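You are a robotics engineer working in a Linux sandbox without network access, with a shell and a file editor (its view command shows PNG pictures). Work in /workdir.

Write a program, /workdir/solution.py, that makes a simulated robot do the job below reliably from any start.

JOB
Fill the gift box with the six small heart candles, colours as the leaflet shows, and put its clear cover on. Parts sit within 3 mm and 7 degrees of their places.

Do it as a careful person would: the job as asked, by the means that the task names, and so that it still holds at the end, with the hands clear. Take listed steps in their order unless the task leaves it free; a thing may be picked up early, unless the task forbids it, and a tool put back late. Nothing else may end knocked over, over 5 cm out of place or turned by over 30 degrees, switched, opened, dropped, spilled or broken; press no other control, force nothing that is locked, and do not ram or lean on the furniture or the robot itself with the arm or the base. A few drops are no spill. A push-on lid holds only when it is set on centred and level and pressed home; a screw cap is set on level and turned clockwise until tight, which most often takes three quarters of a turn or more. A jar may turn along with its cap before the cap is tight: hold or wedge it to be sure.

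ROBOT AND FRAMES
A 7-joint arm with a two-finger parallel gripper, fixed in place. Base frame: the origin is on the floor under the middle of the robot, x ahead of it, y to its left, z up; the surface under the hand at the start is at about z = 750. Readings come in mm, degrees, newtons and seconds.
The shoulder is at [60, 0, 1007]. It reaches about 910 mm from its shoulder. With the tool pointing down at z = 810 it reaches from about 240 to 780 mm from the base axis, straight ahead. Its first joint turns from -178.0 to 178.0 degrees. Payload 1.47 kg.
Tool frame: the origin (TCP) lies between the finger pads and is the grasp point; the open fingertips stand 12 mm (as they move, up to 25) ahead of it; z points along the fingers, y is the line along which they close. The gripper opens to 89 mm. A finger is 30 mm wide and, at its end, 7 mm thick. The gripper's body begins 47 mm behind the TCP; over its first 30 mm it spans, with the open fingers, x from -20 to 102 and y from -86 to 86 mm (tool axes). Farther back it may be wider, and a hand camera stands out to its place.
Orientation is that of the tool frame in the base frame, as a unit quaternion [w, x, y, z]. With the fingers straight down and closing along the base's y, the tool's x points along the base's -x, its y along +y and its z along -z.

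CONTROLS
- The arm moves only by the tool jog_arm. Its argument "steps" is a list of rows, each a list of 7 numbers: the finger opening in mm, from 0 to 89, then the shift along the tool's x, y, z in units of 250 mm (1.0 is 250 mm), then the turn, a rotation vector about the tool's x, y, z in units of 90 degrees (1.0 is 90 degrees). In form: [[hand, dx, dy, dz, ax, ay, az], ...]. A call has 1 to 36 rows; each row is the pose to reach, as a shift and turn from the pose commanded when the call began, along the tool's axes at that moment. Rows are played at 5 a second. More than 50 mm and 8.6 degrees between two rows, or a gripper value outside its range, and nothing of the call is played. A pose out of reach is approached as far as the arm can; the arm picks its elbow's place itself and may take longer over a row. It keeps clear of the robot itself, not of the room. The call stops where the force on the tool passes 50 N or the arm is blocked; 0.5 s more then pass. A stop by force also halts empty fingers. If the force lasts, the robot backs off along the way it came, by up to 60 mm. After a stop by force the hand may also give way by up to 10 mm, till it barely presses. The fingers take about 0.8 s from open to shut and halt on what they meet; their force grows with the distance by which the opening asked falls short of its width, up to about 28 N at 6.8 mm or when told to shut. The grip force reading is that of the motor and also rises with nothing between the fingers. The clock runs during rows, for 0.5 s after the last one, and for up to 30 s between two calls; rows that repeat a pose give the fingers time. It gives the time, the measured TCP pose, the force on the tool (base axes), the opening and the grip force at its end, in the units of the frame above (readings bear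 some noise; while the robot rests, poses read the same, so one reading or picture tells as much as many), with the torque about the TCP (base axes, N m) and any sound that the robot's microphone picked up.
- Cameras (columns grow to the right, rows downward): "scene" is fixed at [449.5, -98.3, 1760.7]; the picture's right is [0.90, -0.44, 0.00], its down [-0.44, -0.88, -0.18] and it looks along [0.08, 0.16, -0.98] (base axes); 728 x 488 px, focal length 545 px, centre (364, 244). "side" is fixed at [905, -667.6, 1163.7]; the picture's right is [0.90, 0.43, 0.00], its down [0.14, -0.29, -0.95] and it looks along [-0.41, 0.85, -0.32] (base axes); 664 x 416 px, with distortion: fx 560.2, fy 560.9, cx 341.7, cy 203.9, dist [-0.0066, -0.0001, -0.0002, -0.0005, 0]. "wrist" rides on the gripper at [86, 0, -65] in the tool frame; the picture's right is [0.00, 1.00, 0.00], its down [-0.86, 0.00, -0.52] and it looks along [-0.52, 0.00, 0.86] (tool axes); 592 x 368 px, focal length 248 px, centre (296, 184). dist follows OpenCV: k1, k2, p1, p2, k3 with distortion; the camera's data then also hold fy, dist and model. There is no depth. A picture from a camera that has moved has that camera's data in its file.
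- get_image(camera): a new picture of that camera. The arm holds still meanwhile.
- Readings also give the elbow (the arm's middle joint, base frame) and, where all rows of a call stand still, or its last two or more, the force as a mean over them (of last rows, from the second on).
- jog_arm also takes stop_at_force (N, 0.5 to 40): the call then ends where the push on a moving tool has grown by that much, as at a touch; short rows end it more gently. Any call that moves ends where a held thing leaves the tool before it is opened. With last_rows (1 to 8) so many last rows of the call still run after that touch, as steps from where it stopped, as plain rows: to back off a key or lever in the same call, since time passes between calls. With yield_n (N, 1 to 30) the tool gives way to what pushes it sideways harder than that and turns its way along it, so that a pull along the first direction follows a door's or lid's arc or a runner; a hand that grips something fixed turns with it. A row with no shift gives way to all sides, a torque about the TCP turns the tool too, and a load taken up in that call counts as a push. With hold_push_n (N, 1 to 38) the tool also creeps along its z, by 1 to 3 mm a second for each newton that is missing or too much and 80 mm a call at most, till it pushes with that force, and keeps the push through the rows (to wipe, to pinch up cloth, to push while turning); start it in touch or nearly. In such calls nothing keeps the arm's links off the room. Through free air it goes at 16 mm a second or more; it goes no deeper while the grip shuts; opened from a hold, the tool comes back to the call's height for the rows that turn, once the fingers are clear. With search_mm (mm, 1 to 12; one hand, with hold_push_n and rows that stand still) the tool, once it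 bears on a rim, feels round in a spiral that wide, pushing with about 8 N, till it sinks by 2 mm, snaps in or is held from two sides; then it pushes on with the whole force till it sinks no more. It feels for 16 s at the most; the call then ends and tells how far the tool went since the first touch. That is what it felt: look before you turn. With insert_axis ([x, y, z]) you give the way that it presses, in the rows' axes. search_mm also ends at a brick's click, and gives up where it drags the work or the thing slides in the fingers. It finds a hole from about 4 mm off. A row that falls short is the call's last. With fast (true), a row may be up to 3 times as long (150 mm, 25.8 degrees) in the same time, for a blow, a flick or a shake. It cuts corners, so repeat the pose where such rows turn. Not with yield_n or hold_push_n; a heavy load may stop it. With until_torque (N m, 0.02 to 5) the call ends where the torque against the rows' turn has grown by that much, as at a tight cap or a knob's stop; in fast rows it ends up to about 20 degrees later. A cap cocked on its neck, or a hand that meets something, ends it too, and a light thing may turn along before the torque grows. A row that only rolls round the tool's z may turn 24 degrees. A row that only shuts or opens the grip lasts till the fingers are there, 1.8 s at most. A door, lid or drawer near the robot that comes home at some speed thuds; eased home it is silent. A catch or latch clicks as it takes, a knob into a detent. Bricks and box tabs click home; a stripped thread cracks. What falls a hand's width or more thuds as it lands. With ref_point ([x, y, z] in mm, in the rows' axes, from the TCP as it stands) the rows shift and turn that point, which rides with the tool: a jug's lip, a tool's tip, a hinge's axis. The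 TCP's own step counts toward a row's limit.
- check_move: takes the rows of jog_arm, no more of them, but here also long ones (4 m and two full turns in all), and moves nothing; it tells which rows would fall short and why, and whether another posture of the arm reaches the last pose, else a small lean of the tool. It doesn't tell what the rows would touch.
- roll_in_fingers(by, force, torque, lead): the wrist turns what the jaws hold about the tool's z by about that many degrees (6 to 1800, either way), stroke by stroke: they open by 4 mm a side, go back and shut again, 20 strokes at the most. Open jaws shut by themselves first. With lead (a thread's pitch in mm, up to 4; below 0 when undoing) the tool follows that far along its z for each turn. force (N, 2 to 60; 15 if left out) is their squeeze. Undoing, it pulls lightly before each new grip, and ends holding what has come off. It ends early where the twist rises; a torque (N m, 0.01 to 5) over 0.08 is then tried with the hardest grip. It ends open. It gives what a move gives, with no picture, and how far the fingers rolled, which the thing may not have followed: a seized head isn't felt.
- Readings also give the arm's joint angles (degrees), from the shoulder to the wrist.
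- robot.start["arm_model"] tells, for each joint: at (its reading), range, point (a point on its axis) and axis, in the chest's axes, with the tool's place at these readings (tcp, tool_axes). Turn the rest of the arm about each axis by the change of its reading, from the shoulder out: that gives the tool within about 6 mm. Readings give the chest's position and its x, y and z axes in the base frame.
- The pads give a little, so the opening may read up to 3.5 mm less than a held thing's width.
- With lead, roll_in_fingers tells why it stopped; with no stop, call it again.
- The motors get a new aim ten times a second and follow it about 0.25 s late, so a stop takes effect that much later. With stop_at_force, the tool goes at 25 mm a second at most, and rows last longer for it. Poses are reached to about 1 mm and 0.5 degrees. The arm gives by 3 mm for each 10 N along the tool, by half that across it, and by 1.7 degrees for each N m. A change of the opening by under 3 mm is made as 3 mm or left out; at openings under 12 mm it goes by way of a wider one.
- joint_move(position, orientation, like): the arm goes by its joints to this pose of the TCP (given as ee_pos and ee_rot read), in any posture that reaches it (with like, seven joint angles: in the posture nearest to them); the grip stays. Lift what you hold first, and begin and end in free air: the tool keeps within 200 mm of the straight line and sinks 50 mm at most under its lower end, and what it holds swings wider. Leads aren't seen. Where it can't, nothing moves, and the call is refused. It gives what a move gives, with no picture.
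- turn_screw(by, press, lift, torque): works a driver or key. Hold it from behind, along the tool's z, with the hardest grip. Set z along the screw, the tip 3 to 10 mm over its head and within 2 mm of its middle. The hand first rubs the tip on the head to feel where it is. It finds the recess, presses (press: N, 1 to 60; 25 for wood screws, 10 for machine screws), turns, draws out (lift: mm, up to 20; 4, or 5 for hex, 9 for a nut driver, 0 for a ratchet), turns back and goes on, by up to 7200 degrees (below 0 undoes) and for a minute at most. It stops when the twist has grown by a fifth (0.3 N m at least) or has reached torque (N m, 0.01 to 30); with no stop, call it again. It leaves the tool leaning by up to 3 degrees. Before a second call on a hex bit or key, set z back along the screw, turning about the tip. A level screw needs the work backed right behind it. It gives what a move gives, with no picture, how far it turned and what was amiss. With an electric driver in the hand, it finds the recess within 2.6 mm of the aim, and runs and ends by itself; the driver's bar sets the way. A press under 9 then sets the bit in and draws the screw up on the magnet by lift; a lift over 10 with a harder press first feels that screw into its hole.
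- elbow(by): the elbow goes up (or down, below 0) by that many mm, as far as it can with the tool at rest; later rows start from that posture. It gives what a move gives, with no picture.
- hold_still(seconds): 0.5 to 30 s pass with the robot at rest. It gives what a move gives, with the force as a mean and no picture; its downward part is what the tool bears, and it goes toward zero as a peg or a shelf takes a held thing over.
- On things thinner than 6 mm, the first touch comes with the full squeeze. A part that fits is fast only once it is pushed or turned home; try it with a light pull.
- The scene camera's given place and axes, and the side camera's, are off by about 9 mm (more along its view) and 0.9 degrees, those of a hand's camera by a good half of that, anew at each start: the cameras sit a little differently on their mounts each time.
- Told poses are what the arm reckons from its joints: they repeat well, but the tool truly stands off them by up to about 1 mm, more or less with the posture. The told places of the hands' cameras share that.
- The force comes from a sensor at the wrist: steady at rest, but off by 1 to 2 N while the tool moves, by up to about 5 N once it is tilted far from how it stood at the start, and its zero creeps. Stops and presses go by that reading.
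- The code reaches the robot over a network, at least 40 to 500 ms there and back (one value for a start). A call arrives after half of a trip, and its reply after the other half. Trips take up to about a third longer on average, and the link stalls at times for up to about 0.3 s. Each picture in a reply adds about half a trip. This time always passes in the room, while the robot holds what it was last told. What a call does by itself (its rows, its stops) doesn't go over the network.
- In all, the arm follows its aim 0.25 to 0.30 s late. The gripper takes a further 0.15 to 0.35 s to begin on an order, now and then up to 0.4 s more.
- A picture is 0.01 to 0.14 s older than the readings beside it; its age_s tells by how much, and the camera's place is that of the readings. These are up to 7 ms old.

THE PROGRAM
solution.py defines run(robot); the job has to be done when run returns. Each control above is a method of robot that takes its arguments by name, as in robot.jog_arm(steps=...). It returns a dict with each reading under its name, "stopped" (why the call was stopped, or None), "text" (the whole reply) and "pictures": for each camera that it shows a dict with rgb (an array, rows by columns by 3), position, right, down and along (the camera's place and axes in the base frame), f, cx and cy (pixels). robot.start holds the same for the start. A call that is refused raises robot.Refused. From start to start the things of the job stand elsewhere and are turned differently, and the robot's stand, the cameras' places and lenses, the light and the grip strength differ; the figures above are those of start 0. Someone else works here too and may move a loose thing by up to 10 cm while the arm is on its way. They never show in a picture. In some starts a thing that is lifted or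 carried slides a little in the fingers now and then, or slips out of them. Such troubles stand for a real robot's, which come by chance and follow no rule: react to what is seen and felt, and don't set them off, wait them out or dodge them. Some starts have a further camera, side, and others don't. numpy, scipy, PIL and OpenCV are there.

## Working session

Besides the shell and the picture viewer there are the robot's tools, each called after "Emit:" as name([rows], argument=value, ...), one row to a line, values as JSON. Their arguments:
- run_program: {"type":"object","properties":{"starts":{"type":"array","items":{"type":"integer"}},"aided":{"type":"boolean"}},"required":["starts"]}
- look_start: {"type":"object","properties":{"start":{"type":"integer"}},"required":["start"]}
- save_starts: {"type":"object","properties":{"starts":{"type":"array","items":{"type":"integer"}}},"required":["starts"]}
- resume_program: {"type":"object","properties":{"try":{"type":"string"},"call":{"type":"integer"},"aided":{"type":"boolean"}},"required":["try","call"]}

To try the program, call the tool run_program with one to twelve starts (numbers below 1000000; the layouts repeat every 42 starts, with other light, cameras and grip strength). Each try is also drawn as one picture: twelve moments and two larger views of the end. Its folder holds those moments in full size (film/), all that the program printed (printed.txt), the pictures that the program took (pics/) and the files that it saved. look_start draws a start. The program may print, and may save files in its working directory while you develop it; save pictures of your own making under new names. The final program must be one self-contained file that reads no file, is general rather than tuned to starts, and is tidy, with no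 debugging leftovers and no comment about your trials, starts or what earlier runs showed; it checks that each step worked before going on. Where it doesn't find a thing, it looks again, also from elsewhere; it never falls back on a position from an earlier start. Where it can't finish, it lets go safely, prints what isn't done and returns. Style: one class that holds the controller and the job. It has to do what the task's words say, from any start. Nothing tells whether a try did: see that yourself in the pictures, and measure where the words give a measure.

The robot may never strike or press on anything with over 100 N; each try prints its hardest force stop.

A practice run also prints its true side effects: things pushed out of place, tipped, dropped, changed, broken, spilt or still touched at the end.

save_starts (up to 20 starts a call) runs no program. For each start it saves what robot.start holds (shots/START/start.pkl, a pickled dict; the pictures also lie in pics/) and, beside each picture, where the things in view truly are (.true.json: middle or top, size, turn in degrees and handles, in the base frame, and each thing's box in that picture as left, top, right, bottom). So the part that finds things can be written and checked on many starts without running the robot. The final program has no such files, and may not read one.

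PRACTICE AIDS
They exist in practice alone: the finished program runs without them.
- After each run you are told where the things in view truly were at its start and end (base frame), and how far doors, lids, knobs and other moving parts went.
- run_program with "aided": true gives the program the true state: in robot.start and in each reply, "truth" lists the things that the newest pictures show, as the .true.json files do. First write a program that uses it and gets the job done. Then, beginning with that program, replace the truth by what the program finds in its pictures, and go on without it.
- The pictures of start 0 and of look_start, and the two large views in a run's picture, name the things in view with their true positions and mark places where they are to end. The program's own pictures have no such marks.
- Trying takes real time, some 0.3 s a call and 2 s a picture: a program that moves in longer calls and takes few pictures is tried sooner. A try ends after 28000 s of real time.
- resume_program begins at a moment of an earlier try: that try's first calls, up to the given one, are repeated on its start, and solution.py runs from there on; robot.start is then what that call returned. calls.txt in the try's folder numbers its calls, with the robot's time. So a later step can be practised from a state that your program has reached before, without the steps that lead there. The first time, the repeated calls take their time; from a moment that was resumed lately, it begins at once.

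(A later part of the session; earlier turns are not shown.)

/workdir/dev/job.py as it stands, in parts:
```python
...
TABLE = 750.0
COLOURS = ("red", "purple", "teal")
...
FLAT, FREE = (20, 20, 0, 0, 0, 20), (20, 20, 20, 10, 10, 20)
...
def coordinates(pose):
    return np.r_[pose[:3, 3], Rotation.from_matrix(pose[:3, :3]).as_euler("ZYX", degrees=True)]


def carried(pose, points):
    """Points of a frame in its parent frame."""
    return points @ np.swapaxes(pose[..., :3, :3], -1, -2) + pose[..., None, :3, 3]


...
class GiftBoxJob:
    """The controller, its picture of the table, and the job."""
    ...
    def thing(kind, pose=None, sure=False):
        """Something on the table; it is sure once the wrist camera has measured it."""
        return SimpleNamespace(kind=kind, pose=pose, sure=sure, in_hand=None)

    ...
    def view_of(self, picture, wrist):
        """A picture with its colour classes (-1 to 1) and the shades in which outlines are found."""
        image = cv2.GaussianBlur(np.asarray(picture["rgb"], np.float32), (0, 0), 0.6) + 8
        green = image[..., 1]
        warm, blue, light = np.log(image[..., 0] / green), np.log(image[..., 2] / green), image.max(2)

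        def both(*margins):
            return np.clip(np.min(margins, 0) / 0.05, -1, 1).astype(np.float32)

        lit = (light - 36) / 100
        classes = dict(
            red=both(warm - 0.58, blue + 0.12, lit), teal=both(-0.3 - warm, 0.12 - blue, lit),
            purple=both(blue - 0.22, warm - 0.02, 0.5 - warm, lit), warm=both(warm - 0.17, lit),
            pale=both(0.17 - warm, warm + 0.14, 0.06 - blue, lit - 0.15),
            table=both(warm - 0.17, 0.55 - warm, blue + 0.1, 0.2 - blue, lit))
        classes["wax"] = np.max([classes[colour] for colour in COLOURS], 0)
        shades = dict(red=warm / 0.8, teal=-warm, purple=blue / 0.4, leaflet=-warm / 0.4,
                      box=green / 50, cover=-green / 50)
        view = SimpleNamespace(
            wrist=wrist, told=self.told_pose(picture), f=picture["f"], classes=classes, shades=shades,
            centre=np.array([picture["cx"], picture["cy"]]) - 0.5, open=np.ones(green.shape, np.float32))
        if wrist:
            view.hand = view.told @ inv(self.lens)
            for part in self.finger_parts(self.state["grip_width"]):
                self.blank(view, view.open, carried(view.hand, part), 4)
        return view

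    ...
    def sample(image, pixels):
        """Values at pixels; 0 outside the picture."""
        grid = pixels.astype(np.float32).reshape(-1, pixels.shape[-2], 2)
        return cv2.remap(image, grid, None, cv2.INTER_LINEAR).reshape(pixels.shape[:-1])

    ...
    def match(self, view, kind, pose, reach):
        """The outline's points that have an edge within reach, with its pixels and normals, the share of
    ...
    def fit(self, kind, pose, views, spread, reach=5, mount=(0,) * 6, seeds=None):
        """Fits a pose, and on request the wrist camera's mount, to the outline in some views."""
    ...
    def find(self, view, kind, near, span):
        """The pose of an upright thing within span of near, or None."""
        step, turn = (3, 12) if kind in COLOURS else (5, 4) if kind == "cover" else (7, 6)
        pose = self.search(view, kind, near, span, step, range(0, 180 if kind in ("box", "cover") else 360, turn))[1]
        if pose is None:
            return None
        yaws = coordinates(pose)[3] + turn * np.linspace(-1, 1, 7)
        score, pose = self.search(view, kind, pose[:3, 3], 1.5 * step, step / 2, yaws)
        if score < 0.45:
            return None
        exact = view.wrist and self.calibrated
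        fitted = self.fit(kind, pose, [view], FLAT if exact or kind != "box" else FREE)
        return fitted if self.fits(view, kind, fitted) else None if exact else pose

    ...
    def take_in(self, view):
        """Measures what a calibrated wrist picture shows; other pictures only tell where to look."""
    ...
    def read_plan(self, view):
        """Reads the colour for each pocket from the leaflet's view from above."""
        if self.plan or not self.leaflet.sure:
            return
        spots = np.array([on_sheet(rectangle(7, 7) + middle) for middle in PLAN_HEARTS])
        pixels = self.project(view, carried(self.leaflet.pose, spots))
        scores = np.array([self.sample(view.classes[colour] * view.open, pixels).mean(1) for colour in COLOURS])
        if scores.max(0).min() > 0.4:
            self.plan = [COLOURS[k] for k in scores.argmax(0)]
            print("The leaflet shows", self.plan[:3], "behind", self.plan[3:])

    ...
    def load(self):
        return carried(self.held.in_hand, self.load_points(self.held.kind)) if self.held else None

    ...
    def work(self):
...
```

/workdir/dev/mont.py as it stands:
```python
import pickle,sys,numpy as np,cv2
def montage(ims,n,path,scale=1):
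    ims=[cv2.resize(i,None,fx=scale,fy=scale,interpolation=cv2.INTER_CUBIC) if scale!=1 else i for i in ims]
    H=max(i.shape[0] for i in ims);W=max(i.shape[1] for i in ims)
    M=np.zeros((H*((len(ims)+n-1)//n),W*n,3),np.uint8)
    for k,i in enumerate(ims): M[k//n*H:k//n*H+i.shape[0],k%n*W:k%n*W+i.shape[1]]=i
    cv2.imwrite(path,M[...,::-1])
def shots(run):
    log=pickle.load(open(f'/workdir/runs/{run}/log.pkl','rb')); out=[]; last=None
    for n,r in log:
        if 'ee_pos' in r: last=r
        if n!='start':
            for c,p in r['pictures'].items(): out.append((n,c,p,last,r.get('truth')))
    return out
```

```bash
        flange = hands[..., :3, 3] - WRIST_LENGTH * down - self.shoulder
        aside = unit(dot(flange, down) * down - flange)
        for _ in range(10):
            wrist = flange + WRIST_OFFSET * aside
            stretch, out = norm(wrist, axis=-1, keepdims=True), unit(wrist)
            cosine = (FOREARM ** 2 + stretch ** 2 - UPPER_ARM ** 2) / (2 * FOREARM * stretch)
            dip = np.arccos(np.clip(cosine, -1, 1)) + np.radians(FOREARM_BEND)
            forearm = np.cos(dip) * out - np.sin(dip) * unit((0, 0, 1) - out[..., 2:] * out)
            aside = unit(aside + unit(dot(forearm, down) * down - forearm))
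        bend = np.arccos(np.clip(dot(forearm, down), -1, 1)) * -np.sign(dot(aside, out * (1, 1, 0)))
        roll = np.arctan2(dot(np.cross(-aside, hands[..., :3, 0]), down), dot(-aside, hands[..., :3, 0]))
        return stretch[..., 0], np.degrees(bend[..., 0]), np.degrees(roll[..., 0])

    def strain(self, hands):
        """A cost for nearing the arm's limits; infinite past them."""
        stretch, bend, roll = self.posture(hands)
        cost = np.maximum([(stretch - 610) / 12, (34 - bend) / 6, (abs(roll) - 135) / 12], 0).sum(0)
        return np.where((stretch < 636) & (stretch > 260) & (bend > 18) & (abs(roll) < 163), cost, np.inf)

    def grip_cost(self, hands, opening, terrain):
        """The cost of bringing the hand straight down to each of these poses."""
        cost = np.maximum(self.strain(hands), self.strain(raised(hands, HOVER)))
        able = np.isfinite(cost)
        fingers, body = np.vstack(self.finger_parts(opening)), self.body_points()
        clear = (self.headroom(terrain.close, hands[able], fingers) > 0.5) & (
            self.headroom(terrain.close, hands[able], body) > 12)
        tight = [self.headroom(terrain.roomy, hands[able], part) < room for part, room in ((fingers, 0), (body, 10))]
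        cost[able] += np.where(clear, 1.0 * tight[0] + 3.0 * tight[1], np.inf)
        return cost

    def heading(self, points):
        """The direction from the shoulder to points."""
        x, y = np.moveaxis(points[..., :2] - self.shoulder[:2], -1, 0)
        return np.degrees(np.arctan2(y, x))

    def unwound(self, hand):
        """A hand pose's coordinates with its yaw counted as the wrist's roll allows."""
        values, outward = coordinates(hand), self.heading(hand[:3, 3])
        values[3] = outward + (values[3] - outward + 180) % 360 - 180
        return values

    @staticmethod
    def subdivide(corners, step):
        rows = [corners[0]]
        for a, b in zip(corners, corners[1:]):
            count = int(np.ceil(max(norm(b[:3] - a[:3]) / step, norm(b[3:] - a[3:]) / 7.5)))
            rows += list(np.linspace(a, b, count + 1)[1:])
        return np.array(rows)

    def route(self, start, goal, terrain, opening, load=None):
        """Hand poses from start to goal that pass over everything, or None. load: a held thing's points."""
        a, b = self.unwound(start), self.unwound(goal)
        points = self.hand_points(opening) if load is None else np.vstack([self.hand_points(opening), load])

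        def follow(*between):
            rows = self.subdivide([a, *between, b], 30)
            if not np.isfinite(self.strain(pose_of(*rows.T))).all():
                return np.inf, None
            needed = rows[:, 2] + np.maximum(14 - self.headroom(terrain.roomy, pose_of(*rows.T), points), 0)
            gaps = abs(np.subtract.outer(*[np.arange(len(rows))] * 2))
            rows[:, 2] = (needed - 20 * np.maximum(gaps - 1, 0)).max(1)
            poses = pose_of(*self.subdivide([a, *rows, b], 40).T)
            if abs(np.diff(self.posture(poses)[2], prepend=self.posture(start)[2])).max() > 45:
                return np.inf, None
            cost = len(poses) / 10 + self.strain(poses).max()
            if load is not None:
                cost += (self.under(terrain.table, poses, load.mean(0)[None])[0] == 0).sum()
            return cost, poses

        best = follow()
        if best[0] > 5 + max(self.strain(np.array([start, goal]))):
            outward = self.heading(np.array([a[:3], b[:3]]))
            for angle, radius, level in product(np.linspace(*outward, 3), (380, 460, 540, 620), (1, 0)):
                spot = self.shoulder + pose_of(yaw=angle)[:3, 0] * radius
                turns = [np.r_[spot[:2], max(a[2], b[2]), end[3], end[4:] * level] for end in (a, b)]
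                best = min(best, follow(*turns), follow(np.mean(turns, 0)), key=lambda way: way[0])
        return best[1] if np.isfinite(best[0]) else None

    # ---- Moving ----

    def jog(self, hands, **guard):
        """Plays hand poses as rows; tells whether they ran to their end."""
        for first in range(0, len(hands), 20):
            local = inv(self.hand @ FLIP) @ np.array(hands[first:first + 20]) @ FLIP
            turns = Rotation.from_matrix(local[:, :3, :3]).as_rotvec(degrees=True)
            rows = np.c_[np.full(len(local), self.opening), local[:, :3, 3] / 250, turns / 90]
            self.state = self.robot.jog_arm(steps=rows.tolist(), **guard)
            if self.held and ("left the tool" in str(self.state["stopped"])
                              or self.state["grip_width"] < self.opening + 5):
                self.held = None
                raise RuntimeError("the part slipped out of the fingers")
            if self.state["stopped"]:
                return False
        return True

    def line(self, goal, step):
        start, end = coordinates(self.hand), coordinates(goal)
        end[3] = start[3] + (end[3] - start[3] + 180) % 360 - 180
        return list(pose_of(*self.subdivide([start, end], step)[1:].T))

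    def run_through(self, hands):
        if not self.jog([*hands, hands[-1]]):
            raise RuntimeError(f"the arm was stopped: {self.state['stopped']}")
        distance, angle = apart(self.hand, hands[-1])
        if distance > 4 or angle > 3:
            raise RuntimeError("the arm did not reach its goal")

    def shift(self, goal):
        self.run_through(self.line(goal, 20))

    def lower(self, goal, force):
        """Goes down until it touches something; tells how far above the goal that was."""
        self.jog(self.line(goal, 4), stop_at_force=force)
        return self.hand[2, 3] - goal[2, 3]

    def set_fingers(self, opening):
        self.opening = float(np.clip(opening, 0, WIDE_OPEN))
        self.jog([self.hand] * 4)

    def load(self):
        return carried(self.held.in_hand, self.load_points(self.held.kind)) if self.held else None

    def travel(self, goal):
        if abs(self.state["joint angles"][2]) > 15:
            self.state = self.robot.elbow(by=200)
        opening = max(self.opening, self.state["grip_width"])
        hands = self.route(self.hand, goal, self.terrain(self.held), opening, self.load())
        if hands is None:
            raise RuntimeError("there is no clear way for the arm")
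        self.run_through(list(hands[1:]))

    def stand_by(self, turn, radius=330, roll=0):
        """Goes by the joints to a pose high over the table's front, turned aside from its middle."""
        outward = self.heading(self.middle) + turn
        place = self.shoulder + pose_of(yaw=outward)[:3, 0] * radius
        tool = pose_of(*place[:2], TABLE + 270, outward + roll) @ FLIP
        self.state = self.robot.joint_move(
            position=tool[:3, 3].tolist(), orientation=np.roll(Rotation.from_matrix(tool[:3, :3]).as_quat(), 1).tolist(),
            like=[float(outward), 0.0, 0.0, 110.0, 0.0, 75.0, float(-roll)])

    def visit(self, target, distance=230, yaw=None, tilt=0):
        """Brings the wrist camera to look at a point, as near to the given yaw and tilt as it can."""
        outward = self.heading(target)
        wanted = self.unwound(self.hand)[3] if yaw is None else outward + yaw
        yaws, tilts, distances = (grid.ravel() for grid in np.meshgrid(
            outward + np.arange(-150, 151, 15), np.arange(-10, 51, 10), distance + np.array([0, 40, 80])))
        hands = pose_of(yaw=yaws, pitch=-tilts)
        aims = carried(self.lens @ self.mount, distances[:, None] * unit(np.array([0, -0.2, 1])))
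        hands[:, :3, 3] = target - (hands[:, :3, :3] @ aims[..., None])[..., 0]
        terrain, load = self.terrain(self.held), self.load()
        points = self.hand_points(WIDE_OPEN) if load is None else np.vstack([self.hand_points(WIDE_OPEN), load])
        cost = abs(yaws - wanted) / 30 + abs(tilts - tilt) / 10 + (distances - distance) / 40 + self.strain(hands)
        cost[self.headroom(terrain.roomy, hands, points) < (25 if self.calibrated else 60)] = np.inf
        for k in np.argsort(cost)[:8]:
            if np.isfinite(cost[k]) and self.route(self.hand, hands[k], terrain, WIDE_OPEN, load) is not None:
                return self.travel(hands[k])
        raise RuntimeError("there is no place to look from")

    def rise_clear(self):
        """Takes the empty hand up and in, away from the table."""
        here = self.unwound(self.hand)
        if here[2] < TABLE + 240:
            place = self.shoulder + pose_of(yaw=self.heading(here[:3]))[:3, 0] * 400
            outward = self.heading(place)
            self.travel(pose_of(*place[:2], TABLE + 270, np.clip(here[3], outward - 120, outward + 120)))

    # ---- Surveying ----

    def survey(self, found):
        """Looks over the whole table, from one place after another, until found() holds."""
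        self.rise_clear()
        for turn in (-65, 75):
            self.stand_by(turn)
            self.observe("scene")
            if found():
                return
        for turn in (0, 35, -35):
            self.stand_by(turn, 400, 150)
            self.observe()
            if found():
                return

    def calibrate(self):
        """Finds how the wrist camera truly sits, from views of the box from all round."""
        views, seeds = [], []
        for along, distance, yaw, tilt in ((0, 300, 0, 30), (40, 240, -100, 0), (0, 210, 0, 0), (-40, 240, 100, 0)):
            self.visit(carried(self.box.pose, np.array([[along, 0, INSERT[2]]]))[0], distance, yaw, tilt)
            view = self.look()
            pose = self.find(view, "box", np.r_[self.box.pose[:2, 3], TABLE], 130)
            if pose is None or not self.fits(view, "box", pose):
                return
            if apart(pose, self.box.pose)[1] > 90:
                pose = pose @ pose_of(yaw=180)
            self.box.pose = pose_of(*pose[:2, 3], TABLE, coordinates(pose)[3])
            if self.leaflet.pose is None:
                self.leaflet.pose = self.find(view, "leaflet", self.middle, 550)
            views.append(view)
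            seeds.append(pose)
        pose = self.fit("box", self.box.pose, views, FLAT, 4, MOUNT, seeds)
        if not all(self.fits(view, "box", pose) for view in views):
            self.mount = np.eye(4)
            return
        if sum(self.way_round(view, "box", pose) for view in views) < 0:
            pose = pose @ pose_of(yaw=180)
        self.box.pose, self.box.sure, self.calibrated = pose, True, True
        for view in views:
            self.take_in(view)

    def prepare(self):
        """Finds the parts, calibrates the wrist camera and reads the leaflet."""
        for _ in range(3):
            self.survey(lambda: self.box.pose is not None and self.leaflet.pose is not None)
            if self.box.pose is not None:
                self.calibrate()
            if self.calibrated:
                break
        else:
            raise RuntimeError("the box could not be found and measured")
        for yaw in (0, -50, 50, 0):
            if self.plan is None and self.leaflet.pose is not None:
                self.visit(carried(self.leaflet.pose, on_sheet([(0, -18)]))[0], 280, yaw, 40)
                self.observe()
            if self.plan is None and not self.leaflet.sure:
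                self.survey(lambda: self.leaflet.pose is not None)
        if self.plan is None:
            raise RuntimeError("the leaflet could not be read")

    def confirm(self, thing):
        """Looks at a thing's last known place from near by."""
        for yaw in (None, -70, 70):
            self.visit(thing.pose[:3, 3] + (0, 0, 20), 250, yaw)
            self.observe()
            if thing.sure or thing.kind in COLOURS and not any(candle is thing for candle in self.candles):
                return

    def locate(self, kind):
        """The measured things of a kind; they are looked for if there are none."""
        def known():
            return [thing for thing in (self.box, self.cover, *self.candles)
                    if thing.kind == kind and thing.pose is not None]

        for attempt in range(3):
            for thing in sorted(known(), key=lambda thing: norm(thing.pose[:3, 3] - self.hand[:3, 3])):
                if not any(other.sure for other in known()):
                    self.confirm(thing)
            if any(thing.sure for thing in known()):
                return [thing for thing in known() if thing.sure]
            if attempt < 2:
                self.survey(known)
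        raise RuntimeError(f"no {kind} {'candle ' * (kind in COLOURS)}could be found")

    # ---- Choosing grips ----

    @staticmethod
    def grips(kind):
        """Hand poses in a thing's frame, with their widths, their costs and what they add for a final fit."""
        if kind == "cover":
            turns = range(-135, 181, 45)
        else:
            turns = [side + aside for side in (-90, 90) for aside in range(-40, 41, 10)]
        found = []
        for turn, tilt in product(turns, range(-20, 56, 5)):
            pose, level = pose_of(yaw=turn, pitch=-tilt), pose_of(yaw=turn)[:3, :3]
            askew = abs(abs(turn) - 90)
            if kind == "cover":
                width, lowest, contact = {0: 50, 45: 46, 90: 28}[askew], COVER[2] + 2.5, np.array([0, 2.0, 0])
                cost, final = askew / 22, np.inf if askew == 45 else askew / 5
            else:
                outline = heart(180)[0] @ level
                ends = [outline[side * outline[:, 1] > (side * outline[:, 1]).max() - 0.5].mean(0) for side in (1, -1)]
                width, lowest, contact = CANDLE_WIDTH, 13 - min(abs(tilt) / 15, 1.3), level @ np.mean(ends, 0)
                cost, final = (askew / 25) ** 2, 0
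            tip = fingertip(width)
            pose[:2, 3] = (contact - pose[:3, :3] @ (-np.clip(tilt / 3, -7, 7), 0, 5 - tip))[:2]
            pose[2, 3] = lowest - min((pose[:3, :3] @ (x, 0, -tip))[2] for x in (-15, 15))
            found.append((pose, width, cost + abs(tilt) / 8 + (tilt / 30) ** 2, final))
        return [np.array(column) for column in zip(*found)]

    def resting_places(self, kind, terrain, near):
        """Free poses on the table for a thing, the nearest first."""
        spots = self.cells[::20, ::20].reshape(-1, 3)
        spots = spots[terrain.table[::20, ::20].ravel() > 0]
        spots = spots[np.argsort(norm(spots - near, axis=1))]
        poses = pose_of(*spots.T[..., None], np.arange(0, 360, 20)).reshape(-1, 4, 4)
        points = self.load_points(kind) * (1.05 if kind == "cover" else 1.6)
        taken = (terrain.roomy > 0) | (terrain.table == 0)
        return poses[~self.under(taken, poses, points)[0].any(1)][:900]

    def choose(self, things, goal):
        """The best thing and grip for a goal, and a place to put it down between if no grip serves both ends."""
        kind, options = things[0].kind, []
        grips, widths, costs, finals = self.grips(kind)
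        wide, narrow = widths.max() + 14, widths.max() + 6
        for thing in things:
            terrain = self.terrain(thing)
            taking = costs + self.grip_cost(thing.pose @ grips, wide, terrain)
            fitting = finals + (self.grip_cost(goal @ grips, narrow, terrain) if goal is not None else np.inf)
            direct = taking + fitting
            options += [(direct[k], thing, k, None, terrain) for k in np.argsort(direct)[:10]]
            places = self.resting_places(kind, terrain, thing.pose[:3, 3]) if direct.min() > 6 else []
            if len(places):
                first, second = np.argsort(taking)[:12], np.argsort(costs + fitting)[:6]
                leaving = taking[first] + self.grip_cost(places[:, None] @ grips[first], wide, terrain)
                again = (costs + fitting)[second] + self.grip_cost(places[:, None] @ grips[second], wide, terrain)
                way = norm(places[:, :3, 3] - thing.pose[:3, 3], axis=1) / 200
                total = leaving + (again.min(1) + way + 5)[:, None]
                for place, k in zip(*np.unravel_index(np.argsort(total, None)[:10], total.shape)):
                    options.append((total[place, k], thing, first[k], places[place], terrain))
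        for cost, thing, k, place, terrain in sorted(options, key=lambda option: option[0]):
            ends = [raised(end @ grips[k], HOVER) for end in (thing.pose, goal if place is None else place)]
            load = carried(inv(grips[k]), self.load_points(kind))
            if np.isfinite(cost) and self.route(*ends, terrain, widths[k], load) is not None:
                if self.route(self.hand, ends[0], self.terrain(), wide) is not None:
                    return SimpleNamespace(thing=thing, pose=grips[k], width=widths[k], opening=wide, place=place)
        raise RuntimeError(f"the {kind} {'candle ' * (kind in COLOURS)}is out of reach")

    # ---- Handling ----

    def approach(self, kind, slot):
        """Brings the open hand over a thing that is to go to a pose in the box's frame."""
        for _ in range(5):
            self.locate("box")
            grip = self.choose(self.locate(kind), self.box.pose @ slot)
            expected = grip.thing.pose
            self.opening = grip.opening
            self.travel(raised(expected @ grip.pose, HOVER))
            view = self.observe()
            for thing in (self.cover, *self.candles):
                if thing.kind == kind and thing.sure and self.fits(view, kind, thing.pose):
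                    distance, angle = apart(thing.pose, expected)
                    if distance < 5 and angle < 6:
                        grip.thing = thing
                        return grip
        raise RuntimeError("the part did not stay where it was seen")

    def pick(self, grip):
        thing, hand = grip.thing, grip.thing.pose @ grip.pose
        self.shift(raised(hand, 28))
        if self.lower(hand, 6) > 2.5:
            raise RuntimeError("the fingers met something on their way down")
        self.set_fingers(grip.width - 16)
        if abs(self.state["grip_width"] - grip.width) > 4:
            raise RuntimeError("the fingers did not close on the part")
        view = self.look()
        pose = self.fit(thing.kind, thing.pose, [view], FLAT)
        if not self.fits(view, thing.kind, pose):
            raise RuntimeError("the part is not in the fingers as meant")
        thing.in_hand, self.held = inv(view.hand) @ pose, thing
        self.forget(thing)
        self.shift(raised(self.hand, 25))

    def held_pose(self, view):
        """Measures how the held thing lies in the fingers now."""
        thing = self.held
        pose = self.fit(thing.kind, view.hand @ thing.in_hand, [view], IN_HAND, 2)
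        if not self.fits(view, thing.kind, pose):
            pose = self.fit(thing.kind, view.hand @ thing.in_hand, [view], np.multiply(IN_HAND, 4), 8)
        if not self.fits(view, thing.kind, pose):
            raise RuntimeError("the part has shifted too far in the fingers")
        thing.in_hand = inv(view.hand) @ pose
        return pose

    def release(self):
        thing, self.held = self.held, None
        thing.pose = self.hand @ thing.in_hand
        self.set_fingers(self.state["grip_width"] + 7)
        self.shift(raised(self.hand, HOVER))

    def put_down(self, place):
        """Sets the held thing on the table."""
        thing = self.held
        self.travel(raised(place, HOVER) @ inv(thing.in_hand))
        self.lower(raised(place, -12) @ inv(thing.in_hand), 4)
        self.release()
        thing.pose = place
        self.observe()

    def insert(self, slot, depth):
        """Lines the held thing up over its pose in the box's frame, which lies depth below a rim, and seats it."""
        self.travel(raised(self.box.pose @ slot, HOVER) @ inv(self.held.in_hand))
        touches = 0
        for _ in range(10):
            view = self.observe()
            if not self.box.sure:
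                self.confirm(self.box)
                self.travel(raised(self.box.pose @ slot, HOVER) @ inv(self.held.in_hand))
                continue
            goal = self.box.pose @ slot
            pose = self.held_pose(view)
            grasp = inv(pose) @ self.hand
            aside, angle = norm(pose[:2, 3] - goal[:2, 3]), apart(pose, goal)[1]
            if aside > 10 or angle > 10:
                self.travel(raised(goal, HOVER) @ grasp)
            elif aside > 1.5 or angle > 2 or pose[2, 3] > goal[2, 3] + depth + 12:
                self.shift(raised(goal, max(pose[2, 3] - goal[2, 3], depth + 7)) @ grasp)
                self.shift(raised(goal, depth + 7) @ grasp)
            else:
                self.shift(raised(goal, depth + 4) @ grasp)
                if self.lower(raised(goal, -3) @ grasp, 4) - 3 < depth / 2 - 1:
                    return self.release()
                touches += 1
                self.shift(raised(self.hand, 9))
                if touches == 3:
                    break
        raise RuntimeError("the part did not go into its place")

    def sits(self, kind, slot):
        """Looks whether a thing rests at its pose in the box's frame."""
        for yaw in ("here", None, -70, 70):
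            if yaw != "here":
                self.visit((self.box.pose @ slot)[:3, 3], 220, yaw)
            view = self.observe()
            pose = self.fit(kind, self.box.pose @ slot, [view], FLAT, 3)
            distance, angle = apart(pose, self.box.pose @ slot)
            if self.box.sure and self.fits(view, kind, pose) and distance < 2.6 and angle < 6:
                return True
        return False

    def let_go(self):
        """Puts down whatever is held, on a free place if one is in reach, and lifts the open hand."""
        if self.held:
            terrain, grip = self.terrain(self.held), inv(self.held.in_hand)
            places = self.resting_places(self.held.kind, terrain, self.hand[:3, 3])
            cost = self.grip_cost(places @ grip, self.state["grip_width"] + 7, terrain)
            cost += norm(places[:, :3, 3] - self.hand[:3, 3], axis=1) / 100
            for k in np.argsort(cost)[:3]:
                try:
                    if self.held and np.isfinite(cost[k]):
                        return self.put_down(places[k])
                except RuntimeError as trouble:
                    print("Could not put the part down:", trouble)
        if self.held:
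            self.lower(raised(self.hand, TABLE + 25 - self.hand[2, 3]), 4)
            return self.release()
        self.set_fingers(max(self.state["grip_width"] + 8, self.opening))
        self.jog(self.line(raised(self.hand, max(TABLE + 100 - self.hand[2, 3], 5)), 20))

    # ---- The job ----

    def bring(self, kind, slot, depth, mark):
        """Puts a thing at its pose in the box's frame; mark(bool) records whether it is there."""
        for _ in range(8):
            try:
                grip = self.approach(kind, slot)
                self.pick(grip)
                if grip.place is not None:
                    self.put_down(grip.place)
                    continue
                self.insert(slot, depth)
                mark(True)
                if self.sits(kind, slot):
                    return
                mark(False)
                raise RuntimeError("the part does not sit in its place")
            except RuntimeError as trouble:
                print(f"Setback with the {kind} {'candle' * (kind in COLOURS)}: {trouble}")
                self.let_go()
                self.observe()
        raise RuntimeError("there were too many setbacks")

    def fill_pocket(self, k):
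        self.bring(self.plan[k], pose_of(*POCKETS[k], POCKET_FLOOR), INSERT[2] - POCKET_FLOOR,
                   lambda there: self.filled.__setitem__(k, there))

    def put_cover_on(self):
        self.bring("cover", pose_of(z=COVER_SEAT), INSERT[2] - COVER_SEAT,
                   lambda there: setattr(self, "covered", there))

    def work(self):
        try:
            self.prepare()
            for k in range(len(POCKETS)):
                self.fill_pocket(k)
            self.put_cover_on()
            self.rise_clear()
            print("The box is filled and its cover is on.")
        except (RuntimeError, self.robot.Refused) as trouble:
            print(f"Stopped: {trouble}. Not done: {self.filled.count(False)} candles"
                  f"{'' if self.covered else ' and the cover'}.")


def run(robot):
    GiftBoxJob(robot).work()
E
python t_scene.py
```

```text
0 [533.  71.] box [-3.5  5.6 -1.8] sc0.67 su0.72 1.2s | cover [-6.9  1.7 -1.2] sc0.81 su0.91 0.1s | leaflet [886.6  81.2 -46.8] sc0.86 su1.00 0.1s
1 [626. 265.] box [19.3 -4.1  0.1] sc0.94 su0.99 1.5s | cover [19.4 -1.1 -0.2] sc0.83 su0.88 0.1s | leaflet [969.9 159.6 -43.9] sc0.85 su1.00 0.1s
2 [612. 165.] box [34.1 -0.7 -0.8] sc1.00 su1.00 1.0s | cover [36.1  0.6 -0.7] sc0.73 su0.73 0.1s | leaflet [1003.5   79.6  -44.9] sc0.81 su1.00 0.1s
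3 [503. 225.] box [14.   6.2 -0.5] sc0.98 su0.75 1.3s | cover [19.2 12.8  0.9] sc0.89 su0.85 0.1s | leaflet [914.4 150.4 -42.1] sc0.83 su0.69 0.1s
4 [595. 152.] box [-9.  -9.1  1. ] sc1.00 su1.00 1.8s | cover [-7.2 -7.   0.7] sc0.79 su0.77 0.1s | leaflet [918.1 106.4 -44.1] sc0.83 su1.00 0.1s
5 [596. 129.] box [  2.3 -11.    0.5] sc1.00 su1.00 0.7s | cover [ 5.5 -9.3  0.4] sc0.83 su0.89 0.1s | leaflet [986.5 112.4 -46.3] sc0.96 su0.97 0.1s
6 [705.  92.] box [-6.7 -1.8  0. ] sc1.00 su1.00 1.2s | cover [-6.  -0.1  0.2] sc0.76 su0.91 0.1s | leaflet [982.6  59.1 -42.7] sc0.94 su1.00 0.1s
7 [627. 175.] box [-38.8  -4.8   0.5] sc1.00 su0.98 1.9s | cover [-45.1  -4.1   0.4] sc0.77 su0.75 0.1s | leaflet [830.9  84.  -44.9] sc0.77 su1.00 0.1s
8 [648.  92.] box [  3.3 -15.9  -0.6] sc1.00 su1.00 1.6s | cover [  1.1 -14.8  -0.2] sc0.84 su0.90 0.1s | leaflet [912.  -51.8 -47.7] sc0.82 su1.00 0.1s
9 [562. -76.] box [6.8 3.4 0.6] sc1.00 su1.00 1.5s | cover [8.  4.3 0.8] sc0.74 su0.73 0.1s | leaflet [917.4 -23.6 -46.6] sc0.80 su1.00 0.1s
10 [610.  91.] box [18.2  2.5  0.5] sc1.00 su1.00 1.2s | cover [11.6 -1.1  0.2] sc0.82 su0.78 0.1s | leaflet [934.7 -30.  -44.4] sc0.81 su0.82 0.1s
11 [613. 162.] box [7.  2.3 0.3] sc1.00 su1.00 1.2s | cover [9.2 4.5 0.5] sc0.73 su0.80 0.1s | leaflet [922.6  66.  -44.3] sc0.84 su1.00 0.1s
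12 [645. 265.] box [-11.   -7.8   0.1] sc1.00 su1.00 1.7s | cover [-14.4  -8.8   0.1] sc0.76 su0.86 0.1s | leaflet [939.2 154.2 -43.8] sc0.92 su1.00 0.1s
13 [621. 202.] box [ 4.1  3.2 -0.1] sc1.00 su1.00 1.0s | cover [6.6 2.6 0.2] sc0.78 su0.92 0.1s | leaflet [921.6 113.8 -46.2] sc0.90 su1.00 0.1s
14 [668. 225.] box [ 4.8 -1.4 -0.8] sc1.00 su1.00 1.4s | cover [ 1.4 -3.4 -0.4] sc0.75 su0.88 0.1s | leaflet [919.6  94.7 -49.1] sc0.85 su1.00 0.1s
15 [292. 588.] box [ 0.4 12.9 -1.8] sc0.97 su1.00 1.5s | cover [-2.6 10.4 -1.6] sc0.80 su0.81 0.1s | leaflet [564.7 739.9  -0.1] sc0.91 su1.00 0.1s
16 [595. 269.] box [ 17.3 -14.2   0.6] sc1.00 su1.00 1.3s | cover [ 18.  -12.3   0. ] sc0.70 su0.87 0.1s | leaflet [1050.5  136.2  -44.3] sc0.86 su1.00 0.1s
17 [654.  22.] box [ 2.8 -2.2 -0.8] sc1.00 su1.00 1.5s | cover [ 1.2 -3.5 -1.7] sc0.85 su0.89 0.1s | leaflet [996.9 -26.5 -44. ] sc0.78 su1.00 0.1s
18 [635. 194.] box [ 0.5 13.4  0.7] sc1.00 su1.00 1.2s | cover [ 1.6 15.1  0.4] sc0.80 su0.90 0.1s | leaflet [907.3  64.8 -43.6] sc0.83 su1.00 0.1s
19 [738. 193.] box [-3.2  5.2 -0.7] sc1.00 su1.00 1.2s | cover [-6.1  4.4 -0.7] sc0.68 su0.87 0.1s | leaflet [956.3  79.4 -45.4] sc0.87 su1.00 0.1s
20 [533. 157.] box [16.1 -4.8 -0.3] sc1.00 su1.00 1.6s | cover [14.3 -8.   0.2] sc0.80 su0.79 0.1s | leaflet [1008.5   49.4  -43.1] sc0.47 su0.70 0.1s
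21 [658.  96.] box [12.5 19.6 -0.7] sc1.00 su1.00 0.9s | cover [10.9 19.5 -0.2] sc0.79 su0.90 0.1s | leaflet [994.2  57.9 -46.7] sc0.94 su1.00 0.1s
22 [579. 227.] box [-14.7   7.6   0.5] sc1.00 su0.99 0.9s | cover [-13.1   9.1   0.8] sc0.83 su0.91 0.1s | leaflet [941.8 152.7 -45.2] sc0.86 su1.00 0.1s
23 [651.  39.] box [-7.1  0.4 -0.8] sc1.00 su1.00 0.7s | cover [-2.7 -2.4 -0.1] sc0.90 su0.76 0.1s | leaflet [1010.8  171.9  120. ] sc0.58 su0.26 0.1s
24 [388.  61.] box [ 7.  -7.6 -0.7] sc1.00 su1.00 0.8s | cover [ 4.2 -7.8 -0.5] sc0.80 su0.83 0.1s | leaflet [854.1  43.1 -43.3] sc0.81 su0.68 0.1s
25 [625.  76.] box [10.  24.1  0.1] sc1.00 su1.00 0.8s | cover [10.6 24.3  0.2] sc0.83 su0.91 0.1s | leaflet [938.   66.1 -45.2] sc0.93 su1.00 0.1s
26 [584.  93.] box [-14.6 -18.5   0.2] sc1.00 su1.00 0.9s | cover [-16.  -16.7   0. ] sc0.81 su0.71 0.1s | leaflet [943.9 -12.9 -45.1] sc0.91 su1.00 0.1s
27 [648. 119.] box [  1.2 -11.8  -0.3] sc1.00 su1.00 1.2s | cover [  3.5 -10.6  -0.3] sc0.86 su0.89 0.1s | leaflet [930.9  30.5 -44.8] sc0.81 su0.97 0.1s
28 [552. 202.] box [-6.2 21.7 -0.4] sc1.00 su1.00 1.3s | cover [-6.7 23.4 -0.1] sc0.78 su0.84 0.1s | leaflet [934.2 109.7 -45. ] sc0.84 su1.00 0.1s
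29 [561. 188.] box [ 20.3 -31.7  -0.7] sc1.00 su1.00 1.0s | cover [ 16.4 -30.5  -0.9] sc0.79 su0.72 0.1s | leaflet [899.3  47.9 -43.3] sc0.86 su1.00 0.1s
```

```bash
cd /workdir/dev; cat > t_cls.py <<'E'
import sys,pickle,json,time,numpy as np,cv2
from types import SimpleNamespace
from job import *
from mont import montage
def classmap(v):
    im=np.zeros(v.open.shape+(3,),np.uint8)
    for n,c in(('pale',(200,200,200)),('table',(255,170,190)),('red',(255,0,0)),('teal',(0,200,200)),('purple',(120,0,255))): im[v.classes[n]>0]=c
    im[v.open==0]//=2
    return im
if __name__=='__main__':
  ims=[]
  for k in map(int,sys.argv[1:]):
    s=pickle.load(open(f'../shots/{k}/start.pkl','rb'))
    J=GiftBoxJob(SimpleNamespace(start=s))
    v=J.view_of(s['pictures']['scene'],False)
    ims+=[s['pictures']['scene']['rgb'],classmap(v)]
  montage(ims,2,'v/a.png')
E
python t_cls.py 23 20 18
cat > t_scene2.py <<'E'
import sys,pickle,json,time,numpy as np,cv2
from types import SimpleNamespace
from job import *
np.set_printoptions(precision=0,suppress=True,linewidth=200)
for k in range(30):
    s=pickle.load(open(f'../shots/{k}/start.pkl','rb'))
    J=GiftBoxJob(SimpleNamespace(start=s))
    th=json.load(open(f'../shots/{k}/pics/000_scene.true.json'))['things']
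    t0=time.time(); J.take_in(J.view_of(s['pictures']['scene'],False)); dt=time.time()-t0
    out=[]
    for c in J.candles:
        p=coordinates(c.pose); t=min([t for t in th if c.kind in t['name']],key=lambda t:norm(p[:2]-t['centre'][:2]))
        d=norm(p[:2]-t['centre'][:2])
        out.append(f"{c.kind[0]}{d:.0f}/{(p[3]-t['yaw']+180)%360-180:.0f}"+(f' FALSE{p[:2]}' if d>55 else ''))
    print(k,len(out),f'{dt:.1f}s',' '.join(out))
E
python t_scene2.py
```

```text
0 5 1.7s r14/2 r11/-2 p14/-3 p37/65 t8/-2
1 6 2.0s r20/-1 r18/6 p25/-124 p20/1 t19/4 t19/-1
2 6 1.6s r36/-2 r34/-4 p36/-1 p35/-2 t36/2 t37/-2
3 6 2.1s r16/3 r13/-1 p13/0 p25/1 t14/0 t20/4
4 6 2.2s r14/-0 r12/2 p14/-2 p13/-2 t12/0 t14/4
5 6 1.2s r8/10 r11/1 p8/-2 p11/-1 t11/5 t9/0
6 6 1.8s r9/1 r7/4 p7/2 p8/-1 t6/-2 t8/-0
7 6 2.4s r46/-2 r41/3 p43/2 p40/0 t44/-9 t43/-1
8 6 2.0s r14/3 r17/-4 p17/4 p15/-1 t15/3 t12/2
9 6 1.9s r7/-0 r5/2 p4/-3 p6/1 t6/1 t5/0
10 6 1.8s r26/-0 r28/2 p25/5 p21/3 t20/-15 t30/-3
11 6 2.0s r10/3 r11/4 p11/1 p12/-1 t11/9 t12/5
12 6 2.3s r13/-1 r13/2 p16/-0 p15/-1 t19/-10 t14/-1
13 6 1.8s r9/-0 r8/-0 p10/3 p9/-1 t9/3 t10/2
14 6 2.0s r5/3 r2/-1 p7/-0 p8/-1 t8/-4 t5/5
15 6 2.1s r25/5 r23/-3 p27/-2 p25/-4 t16/-5 t23/-3
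16 6 1.8s r22/4 r22/1 p20/3 p22/-0 t23/5 t23/-3
17 6 2.1s r11/-3 r8/-4 p17/119 p10/0 t4/1 t1/-4
18 6 1.8s r12/1 r12/2 p12/2 p13/1 t14/-2 t17/16
19 6 1.9s r12/124 r9/-1 p5/-3 p8/-5 t6/-10 t11/-4
20 6 2.1s r15/-2 r14/-1 p16/1 p14/1 t15/3 t16/2
21 6 1.7s r28/2 r25/-2 p26/-2 p26/3 t28/-4 t27/-3
22 6 1.6s r17/-1 r17/2 p19/-2 p18/-0 t17/-2 t17/-0
23 0 1.1s 
24 6 1.5s r8/3 r10/-1 p11/2 p7/-2 t9/-2 t9/4
25 6 1.5s r32/-2 r32/3 p31/0 p27/-1 t27/2 t28/-4
26 6 1.6s r23/-1 r23/-2 p24/-3 p22/-2 t23/-0 t23/0
27 6 1.9s r10/-6 r8/0 p10/-1 p8/-1 t7/-4 t7/-8
28 6 1.9s r29/6 r31/-3 p31/1 p33/2 t33/-1 t36/-2
29 6 1.7s r42/-0 r39/-2 p37/4 p40/-11 t42/-6 t34/1
```

View /workdir/dev/v/a.png

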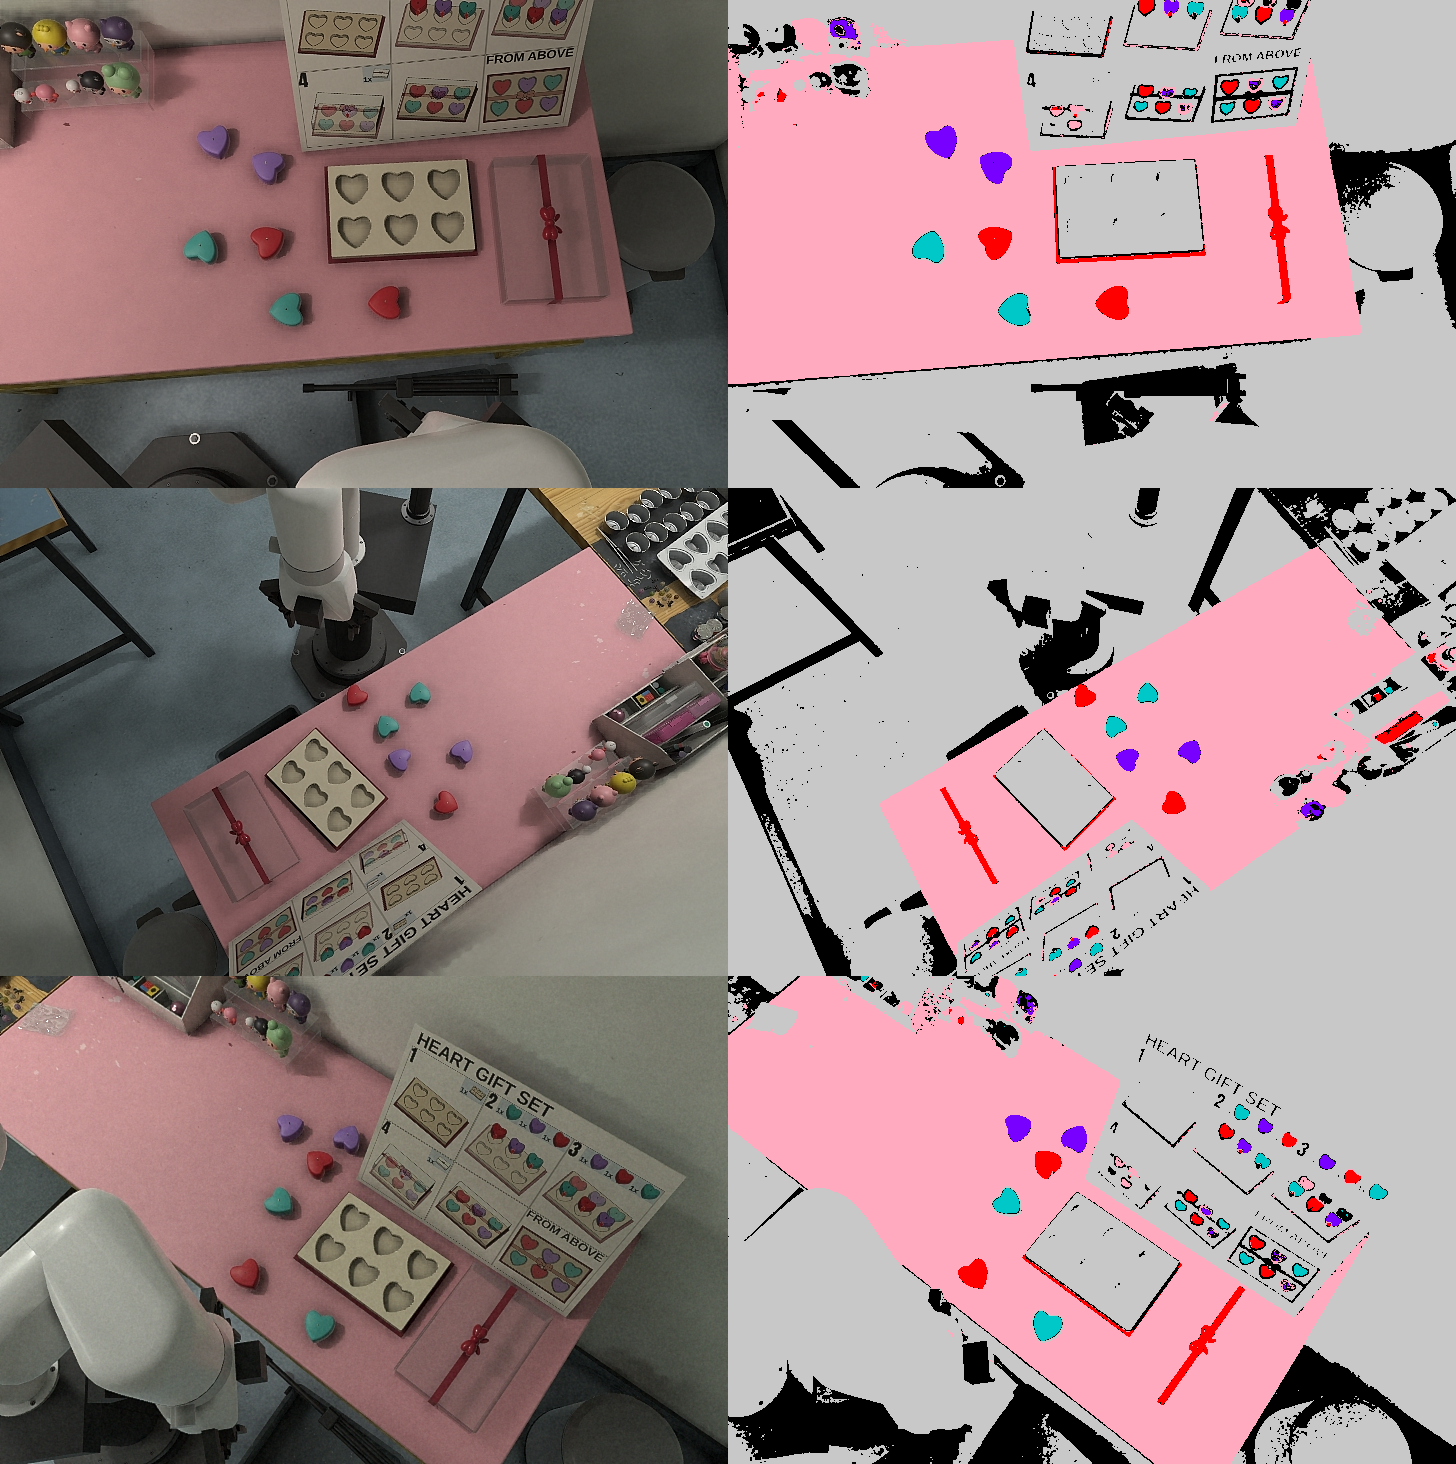

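```bash
cd /workdir/dev; python - <<'E'
s=open('job.py').read()
s=s.replace('''        classes["wax"] = np.max([classes[colour] for colour in COLOURS], 0)
''','''        inks = [both(warm - 0.42, lit), both(blue - 0.09, 0.42 - warm, warm + 0.08, lit), both(-0.2 - warm, lit)]
        classes["ink"] = np.max(inks, 0)
''')
s=s.replace('classes=classes, shades=shades,','classes=classes, inks=inks, shades=shades,')
s=s.replace('"wax"','"ink"')
s=s.replace('''np.array([self.sample(view.classes[colour] * view.open, pixels).mean(1) for colour in COLOURS])''','''np.array([self.sample(ink * view.open, pixels).mean(1) for ink in view.inks])''')
s=s.replace('''        if score < 0.45:
            return None''','''        if score < (0.62 if kind == "leaflet" else 0.45):
            return None''')
open('job.py','w').write(s)
E
python t_scene.py | sed 's/box.*leaflet/leaflet/' | tr '\n' ';'
cat > debug_tail.py <<'E'


# ======== development wrapper (not part of the final program) ========
import pickle as _pk, time as _time, traceback as _tb, zlib as _zl
np.set_printoptions(precision=1, suppress=True, linewidth=200)


class _Spy:
    def __init__(s, robot):
        s._r = robot; s.start = robot.start; s.Refused = robot.Refused; s.n = 0; s.truth = robot.start.get('truth'); s.clock = 0

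    def __getattr__(s, name):
        def call(**kw):
            s.n += 1
            r = getattr(s._r, name)(**kw)
            if 'truth' in r: s.truth = r['truth']
            if 'clock' in r:
                s.clock = r['clock']
                if VERBOSE or r['stopped'] or name != 'jog_arm':
                    print(f"  [{s.n}] {name} n={len(kw.get('steps', []))} t={r['clock']} pos={r['ee_pos']} w={r['grip_width']} F={r['contact_force']} q={np.round(r['joint angles']).astype(int).tolist()} {(r['stopped'] or '')[:70]}")
                for word in ('thud', 'click', 'crack', 'sound', 'heard'):
                    if word in r['text']: print('  SOUND', [l for l in r['text'].split('\n') if word in l]); break
            return r
        return call


class _Debug(GiftBoxJob):
    def __init__(s, robot):
        s.log = []; s.step = ''
        super().__init__(robot)

    def view_of(s, picture, wrist):
        v = super().view_of(picture, wrist)
        p = dict(picture); p['rgb'] = cv2.imencode('.png', np.asarray(picture['rgb']))[1]
        snap = lambda t: (t.kind, t.pose, t.sure, t.in_hand)
        s.log.append(dict(n=s.robot.n, step=s.step, picture=p, wrist=wrist, state={k: x for k, x in s.state.items() if k not in ('pictures', 'truth')},
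                          truth=s.robot.truth, mount=s.mount, things=[snap(t) for t in (s.box, s.cover, s.leaflet, *s.candles)],
                          held=s.held and snap(s.held), filled=list(s.filled), covered=s.covered, plan=s.plan))
        return v

    def versus(s, kind, pose):
        c = coordinates(pose); c[2] -= TABLE
        name = dict(box='heart gift box').get(kind, kind)
        ts = [t for t in s.robot.truth or [] if name in t['name']]
        if not ts: return f"{kind}{c}"
        mid = carried(pose, np.array([[0, 0, dict(box=9.5, cover=30).get(kind, 12)]]))[0]
        t = min(ts, key=lambda t: norm(mid - t['centre']))
        return f"{kind}{c} err{mid - t['centre']} yaw{(c[3] - t['yaw'] + 180) % 360 - 180:.1f} tilt{t['tilt']}"

    def calibrate(s):
        super().calibrate()
        print('CAL', s.calibrated, np.round(coordinates(s.mount), 2).tolist(), s.versus('box', s.box.pose), 'leaflet', s.leaflet.sure, s.leaflet.pose is not None and coordinates(s.leaflet.pose))
        for t in (s.cover, *s.candles):
            if t.pose is not None: print('   ', t.sure, s.versus(t.kind, t.pose))

    def choose(s, things, goal):
        t = _time.process_time(); g = super().choose(things, goal)
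        print(f'[{s.robot.n}] CHOOSE', g.thing.kind, coordinates(g.thing.pose)[[0, 1, 3]], 'grip', coordinates(g.pose)[3:5], 'stage', None if g.place is None else coordinates(g.place)[[0, 1, 3]], f'{_time.process_time() - t:.1f}s')
        return g

    def pick(s, grip):
        s.step = 'pick'; print('  hover', s.versus(grip.thing.kind, grip.thing.pose))
        super().pick(grip); print('  held w', s.state['grip_width'], 'vs plan', coordinates(grip.pose @ s.held.in_hand))

    def held_pose(s, view):
        before = view.hand @ s.held.in_hand
        p = super().held_pose(view); m = s.match(view, s.held.kind, p, 1)
        print(f'  [{s.robot.n}] inhand change', coordinates(inv(before) @ p), f'sup{m.support:.2f}/{m.sight:.2f}', s.versus(s.held.kind, p), '|', s.versus('box', s.box.pose), f"{s.match(view, 'box', s.box.pose, 1).support:.2f}")
        return p

    def lower(s, goal, force):
        r = super().lower(goal, force); print(f'  lower left {r:.1f}'); return r

    def insert(s, *a):
        s.step = 'insert'; return super().insert(*a)

    def approach(s, *a):
        s.step = 'approach'; return super().approach(*a)

    def put_down(s, *a):
        s.step = 'put_down'; return super().put_down(*a)

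    def observe(s, *a):
        s.last_view = super().observe(*a); return s.last_view

    def sits(s, kind, slot):
        s.step = 'sits'; r = super().sits(kind, slot)
        p = s.fit(kind, s.box.pose @ slot, [s.last_view], FLAT, 3); m = s.match(s.last_view, kind, p, 1)
        print(f'  [{s.robot.n}] SITS', r, coordinates(inv(s.box.pose @ slot) @ p)[[0, 1, 3]], f'sup{m.support:.2f}/{m.sight:.2f}', s.versus(kind, p), 't', s.robot.clock)
        return r


VERBOSE = False


def run(robot):
    job = _Debug(_Spy(robot))
    try:
        job.work()
    except Exception:
        print(_tb.format_exc())
    finally:
        _pk.dump(dict(start={k: v for k, v in robot.start.items() if k != 'truth'}, log=job.log, table=job.table), open('log.pkl', 'wb'))
        print('calls', job.robot.n, 'clock', job.robot.clock, 'cpu', round(_time.process_time()))
E
cat > build.sh <<'E'
#!/bin/bash
cd /workdir/dev
if [ "$1" = final ]; then cp job.py ../solution.py; else cat job.py debug_tail.py > ../solution.py; fi
[ "$1" = verbose ] && sed -i 's/^VERBOSE = False/VERBOSE = True/' ../solution.py
python -c "import ast;ast.parse(open('/workdir/solution.py').read())" && wc -l ../solution.py
E
chmod +x build.sh; ./build.sh verbose; df -h /workdir | tail -1
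```

```text
0 [533.  71.] leaflet [886.6  81.2 -46.8] sc0.86 su1.00 0.2s;1 [626. 265.] leaflet [969.9 159.6 -43.9] sc0.87 su1.00 0.1s;2 [612. 165.] leaflet [1003.4   79.7  -44.9] sc0.81 su1.00 0.1s;3 [503. 225.] leaflet [914.4 150.4 -42.1] sc0.88 su0.69 0.1s;4 [595. 152.] leaflet [918.1 106.4 -44.1] sc0.89 su1.00 0.1s;5 [596. 129.] leaflet [986.5 112.4 -46.3] sc0.96 su0.97 0.1s;6 [705.  92.] leaflet [982.6  59.1 -42.7] sc0.94 su1.00 0.1s;7 [627. 175.] leaflet [830.9  84.  -44.9] sc0.85 su1.00 0.1s;8 [648.  92.] leaflet [912.  -51.8 -47.7] sc0.82 su1.00 0.1s;9 [562. -76.] leaflet [917.4 -23.6 -46.6] sc0.87 su1.00 0.1s;10 [610.  91.] leaflet [935.1 -30.6 -44.4] sc0.80 su0.86 0.5s;11 [613. 162.] leaflet [922.6  66.  -44.3] sc0.84 su1.00 1.1s;12 [645. 265.] leaflet [939.2 154.2 -43.8] sc0.93 su1.00 0.1s;13 [621. 202.] leaflet [921.6 113.8 -46.2] sc0.94 su1.00 0.1s;14 [668. 225.] leaflet [919.6  94.7 -49.1] sc0.88 su1.00 0.2s;15 [292. 588.] leaflet [564.7 739.9  -0.1] sc0.91 su1.00 0.1s;16 [595. 269.] leaflet [1050.5  136.2  -44.3] sc0.86 su1.00 0.1s;17 [654.  22.] leaflet [996.9 -26.5 -44. ] sc0.81 su1.00 0.1s;18 [635. 194.] leaflet [907.3  64.8 -43.6] sc0.94 su1.00 0.1s;19 [738. 193.] leaflet [956.3  79.4 -45.4] sc0.96 su1.00 0.1s;20 [533. 157.] leaflet [982.5  73.6 -43.2] sc0.86 su1.00 0.1s;21 [658.  96.] leaflet [994.2  57.9 -46.7] sc0.97 su1.00 0.1s;22 [579. 227.] leaflet [941.8 152.7 -45.2] sc0.95 su1.00 0.1s;23 [651.  39.] leaflet [982.6  -1.9 -43.8] sc0.94 su0.91 0.1s;24 [388.  61.] leaflet [854.1  43.2 -43.3] sc0.81 su0.68 0.1s;25 [625.  76.] leaflet [938.   66.1 -45.2] sc0.97 su1.00 0.1s;26 [584.  93.] leaflet [943.9 -12.9 -45.1] sc0.96 su1.00 0.1s;27 [648. 119.] leaflet [930.9  30.5 -44.8] sc0.83 su0.97 0.1s;28 [552. 202.] leaflet [934.2 109.7 -45. ] sc0.88 su1.00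 0.1s;29 [561. 188.] leaflet [899.3  47.9 -43.3] sc0.86 su1.00 0.1s;1185 ../solution.py
/dev/vda        252G  1.7G   80G   3% /
```

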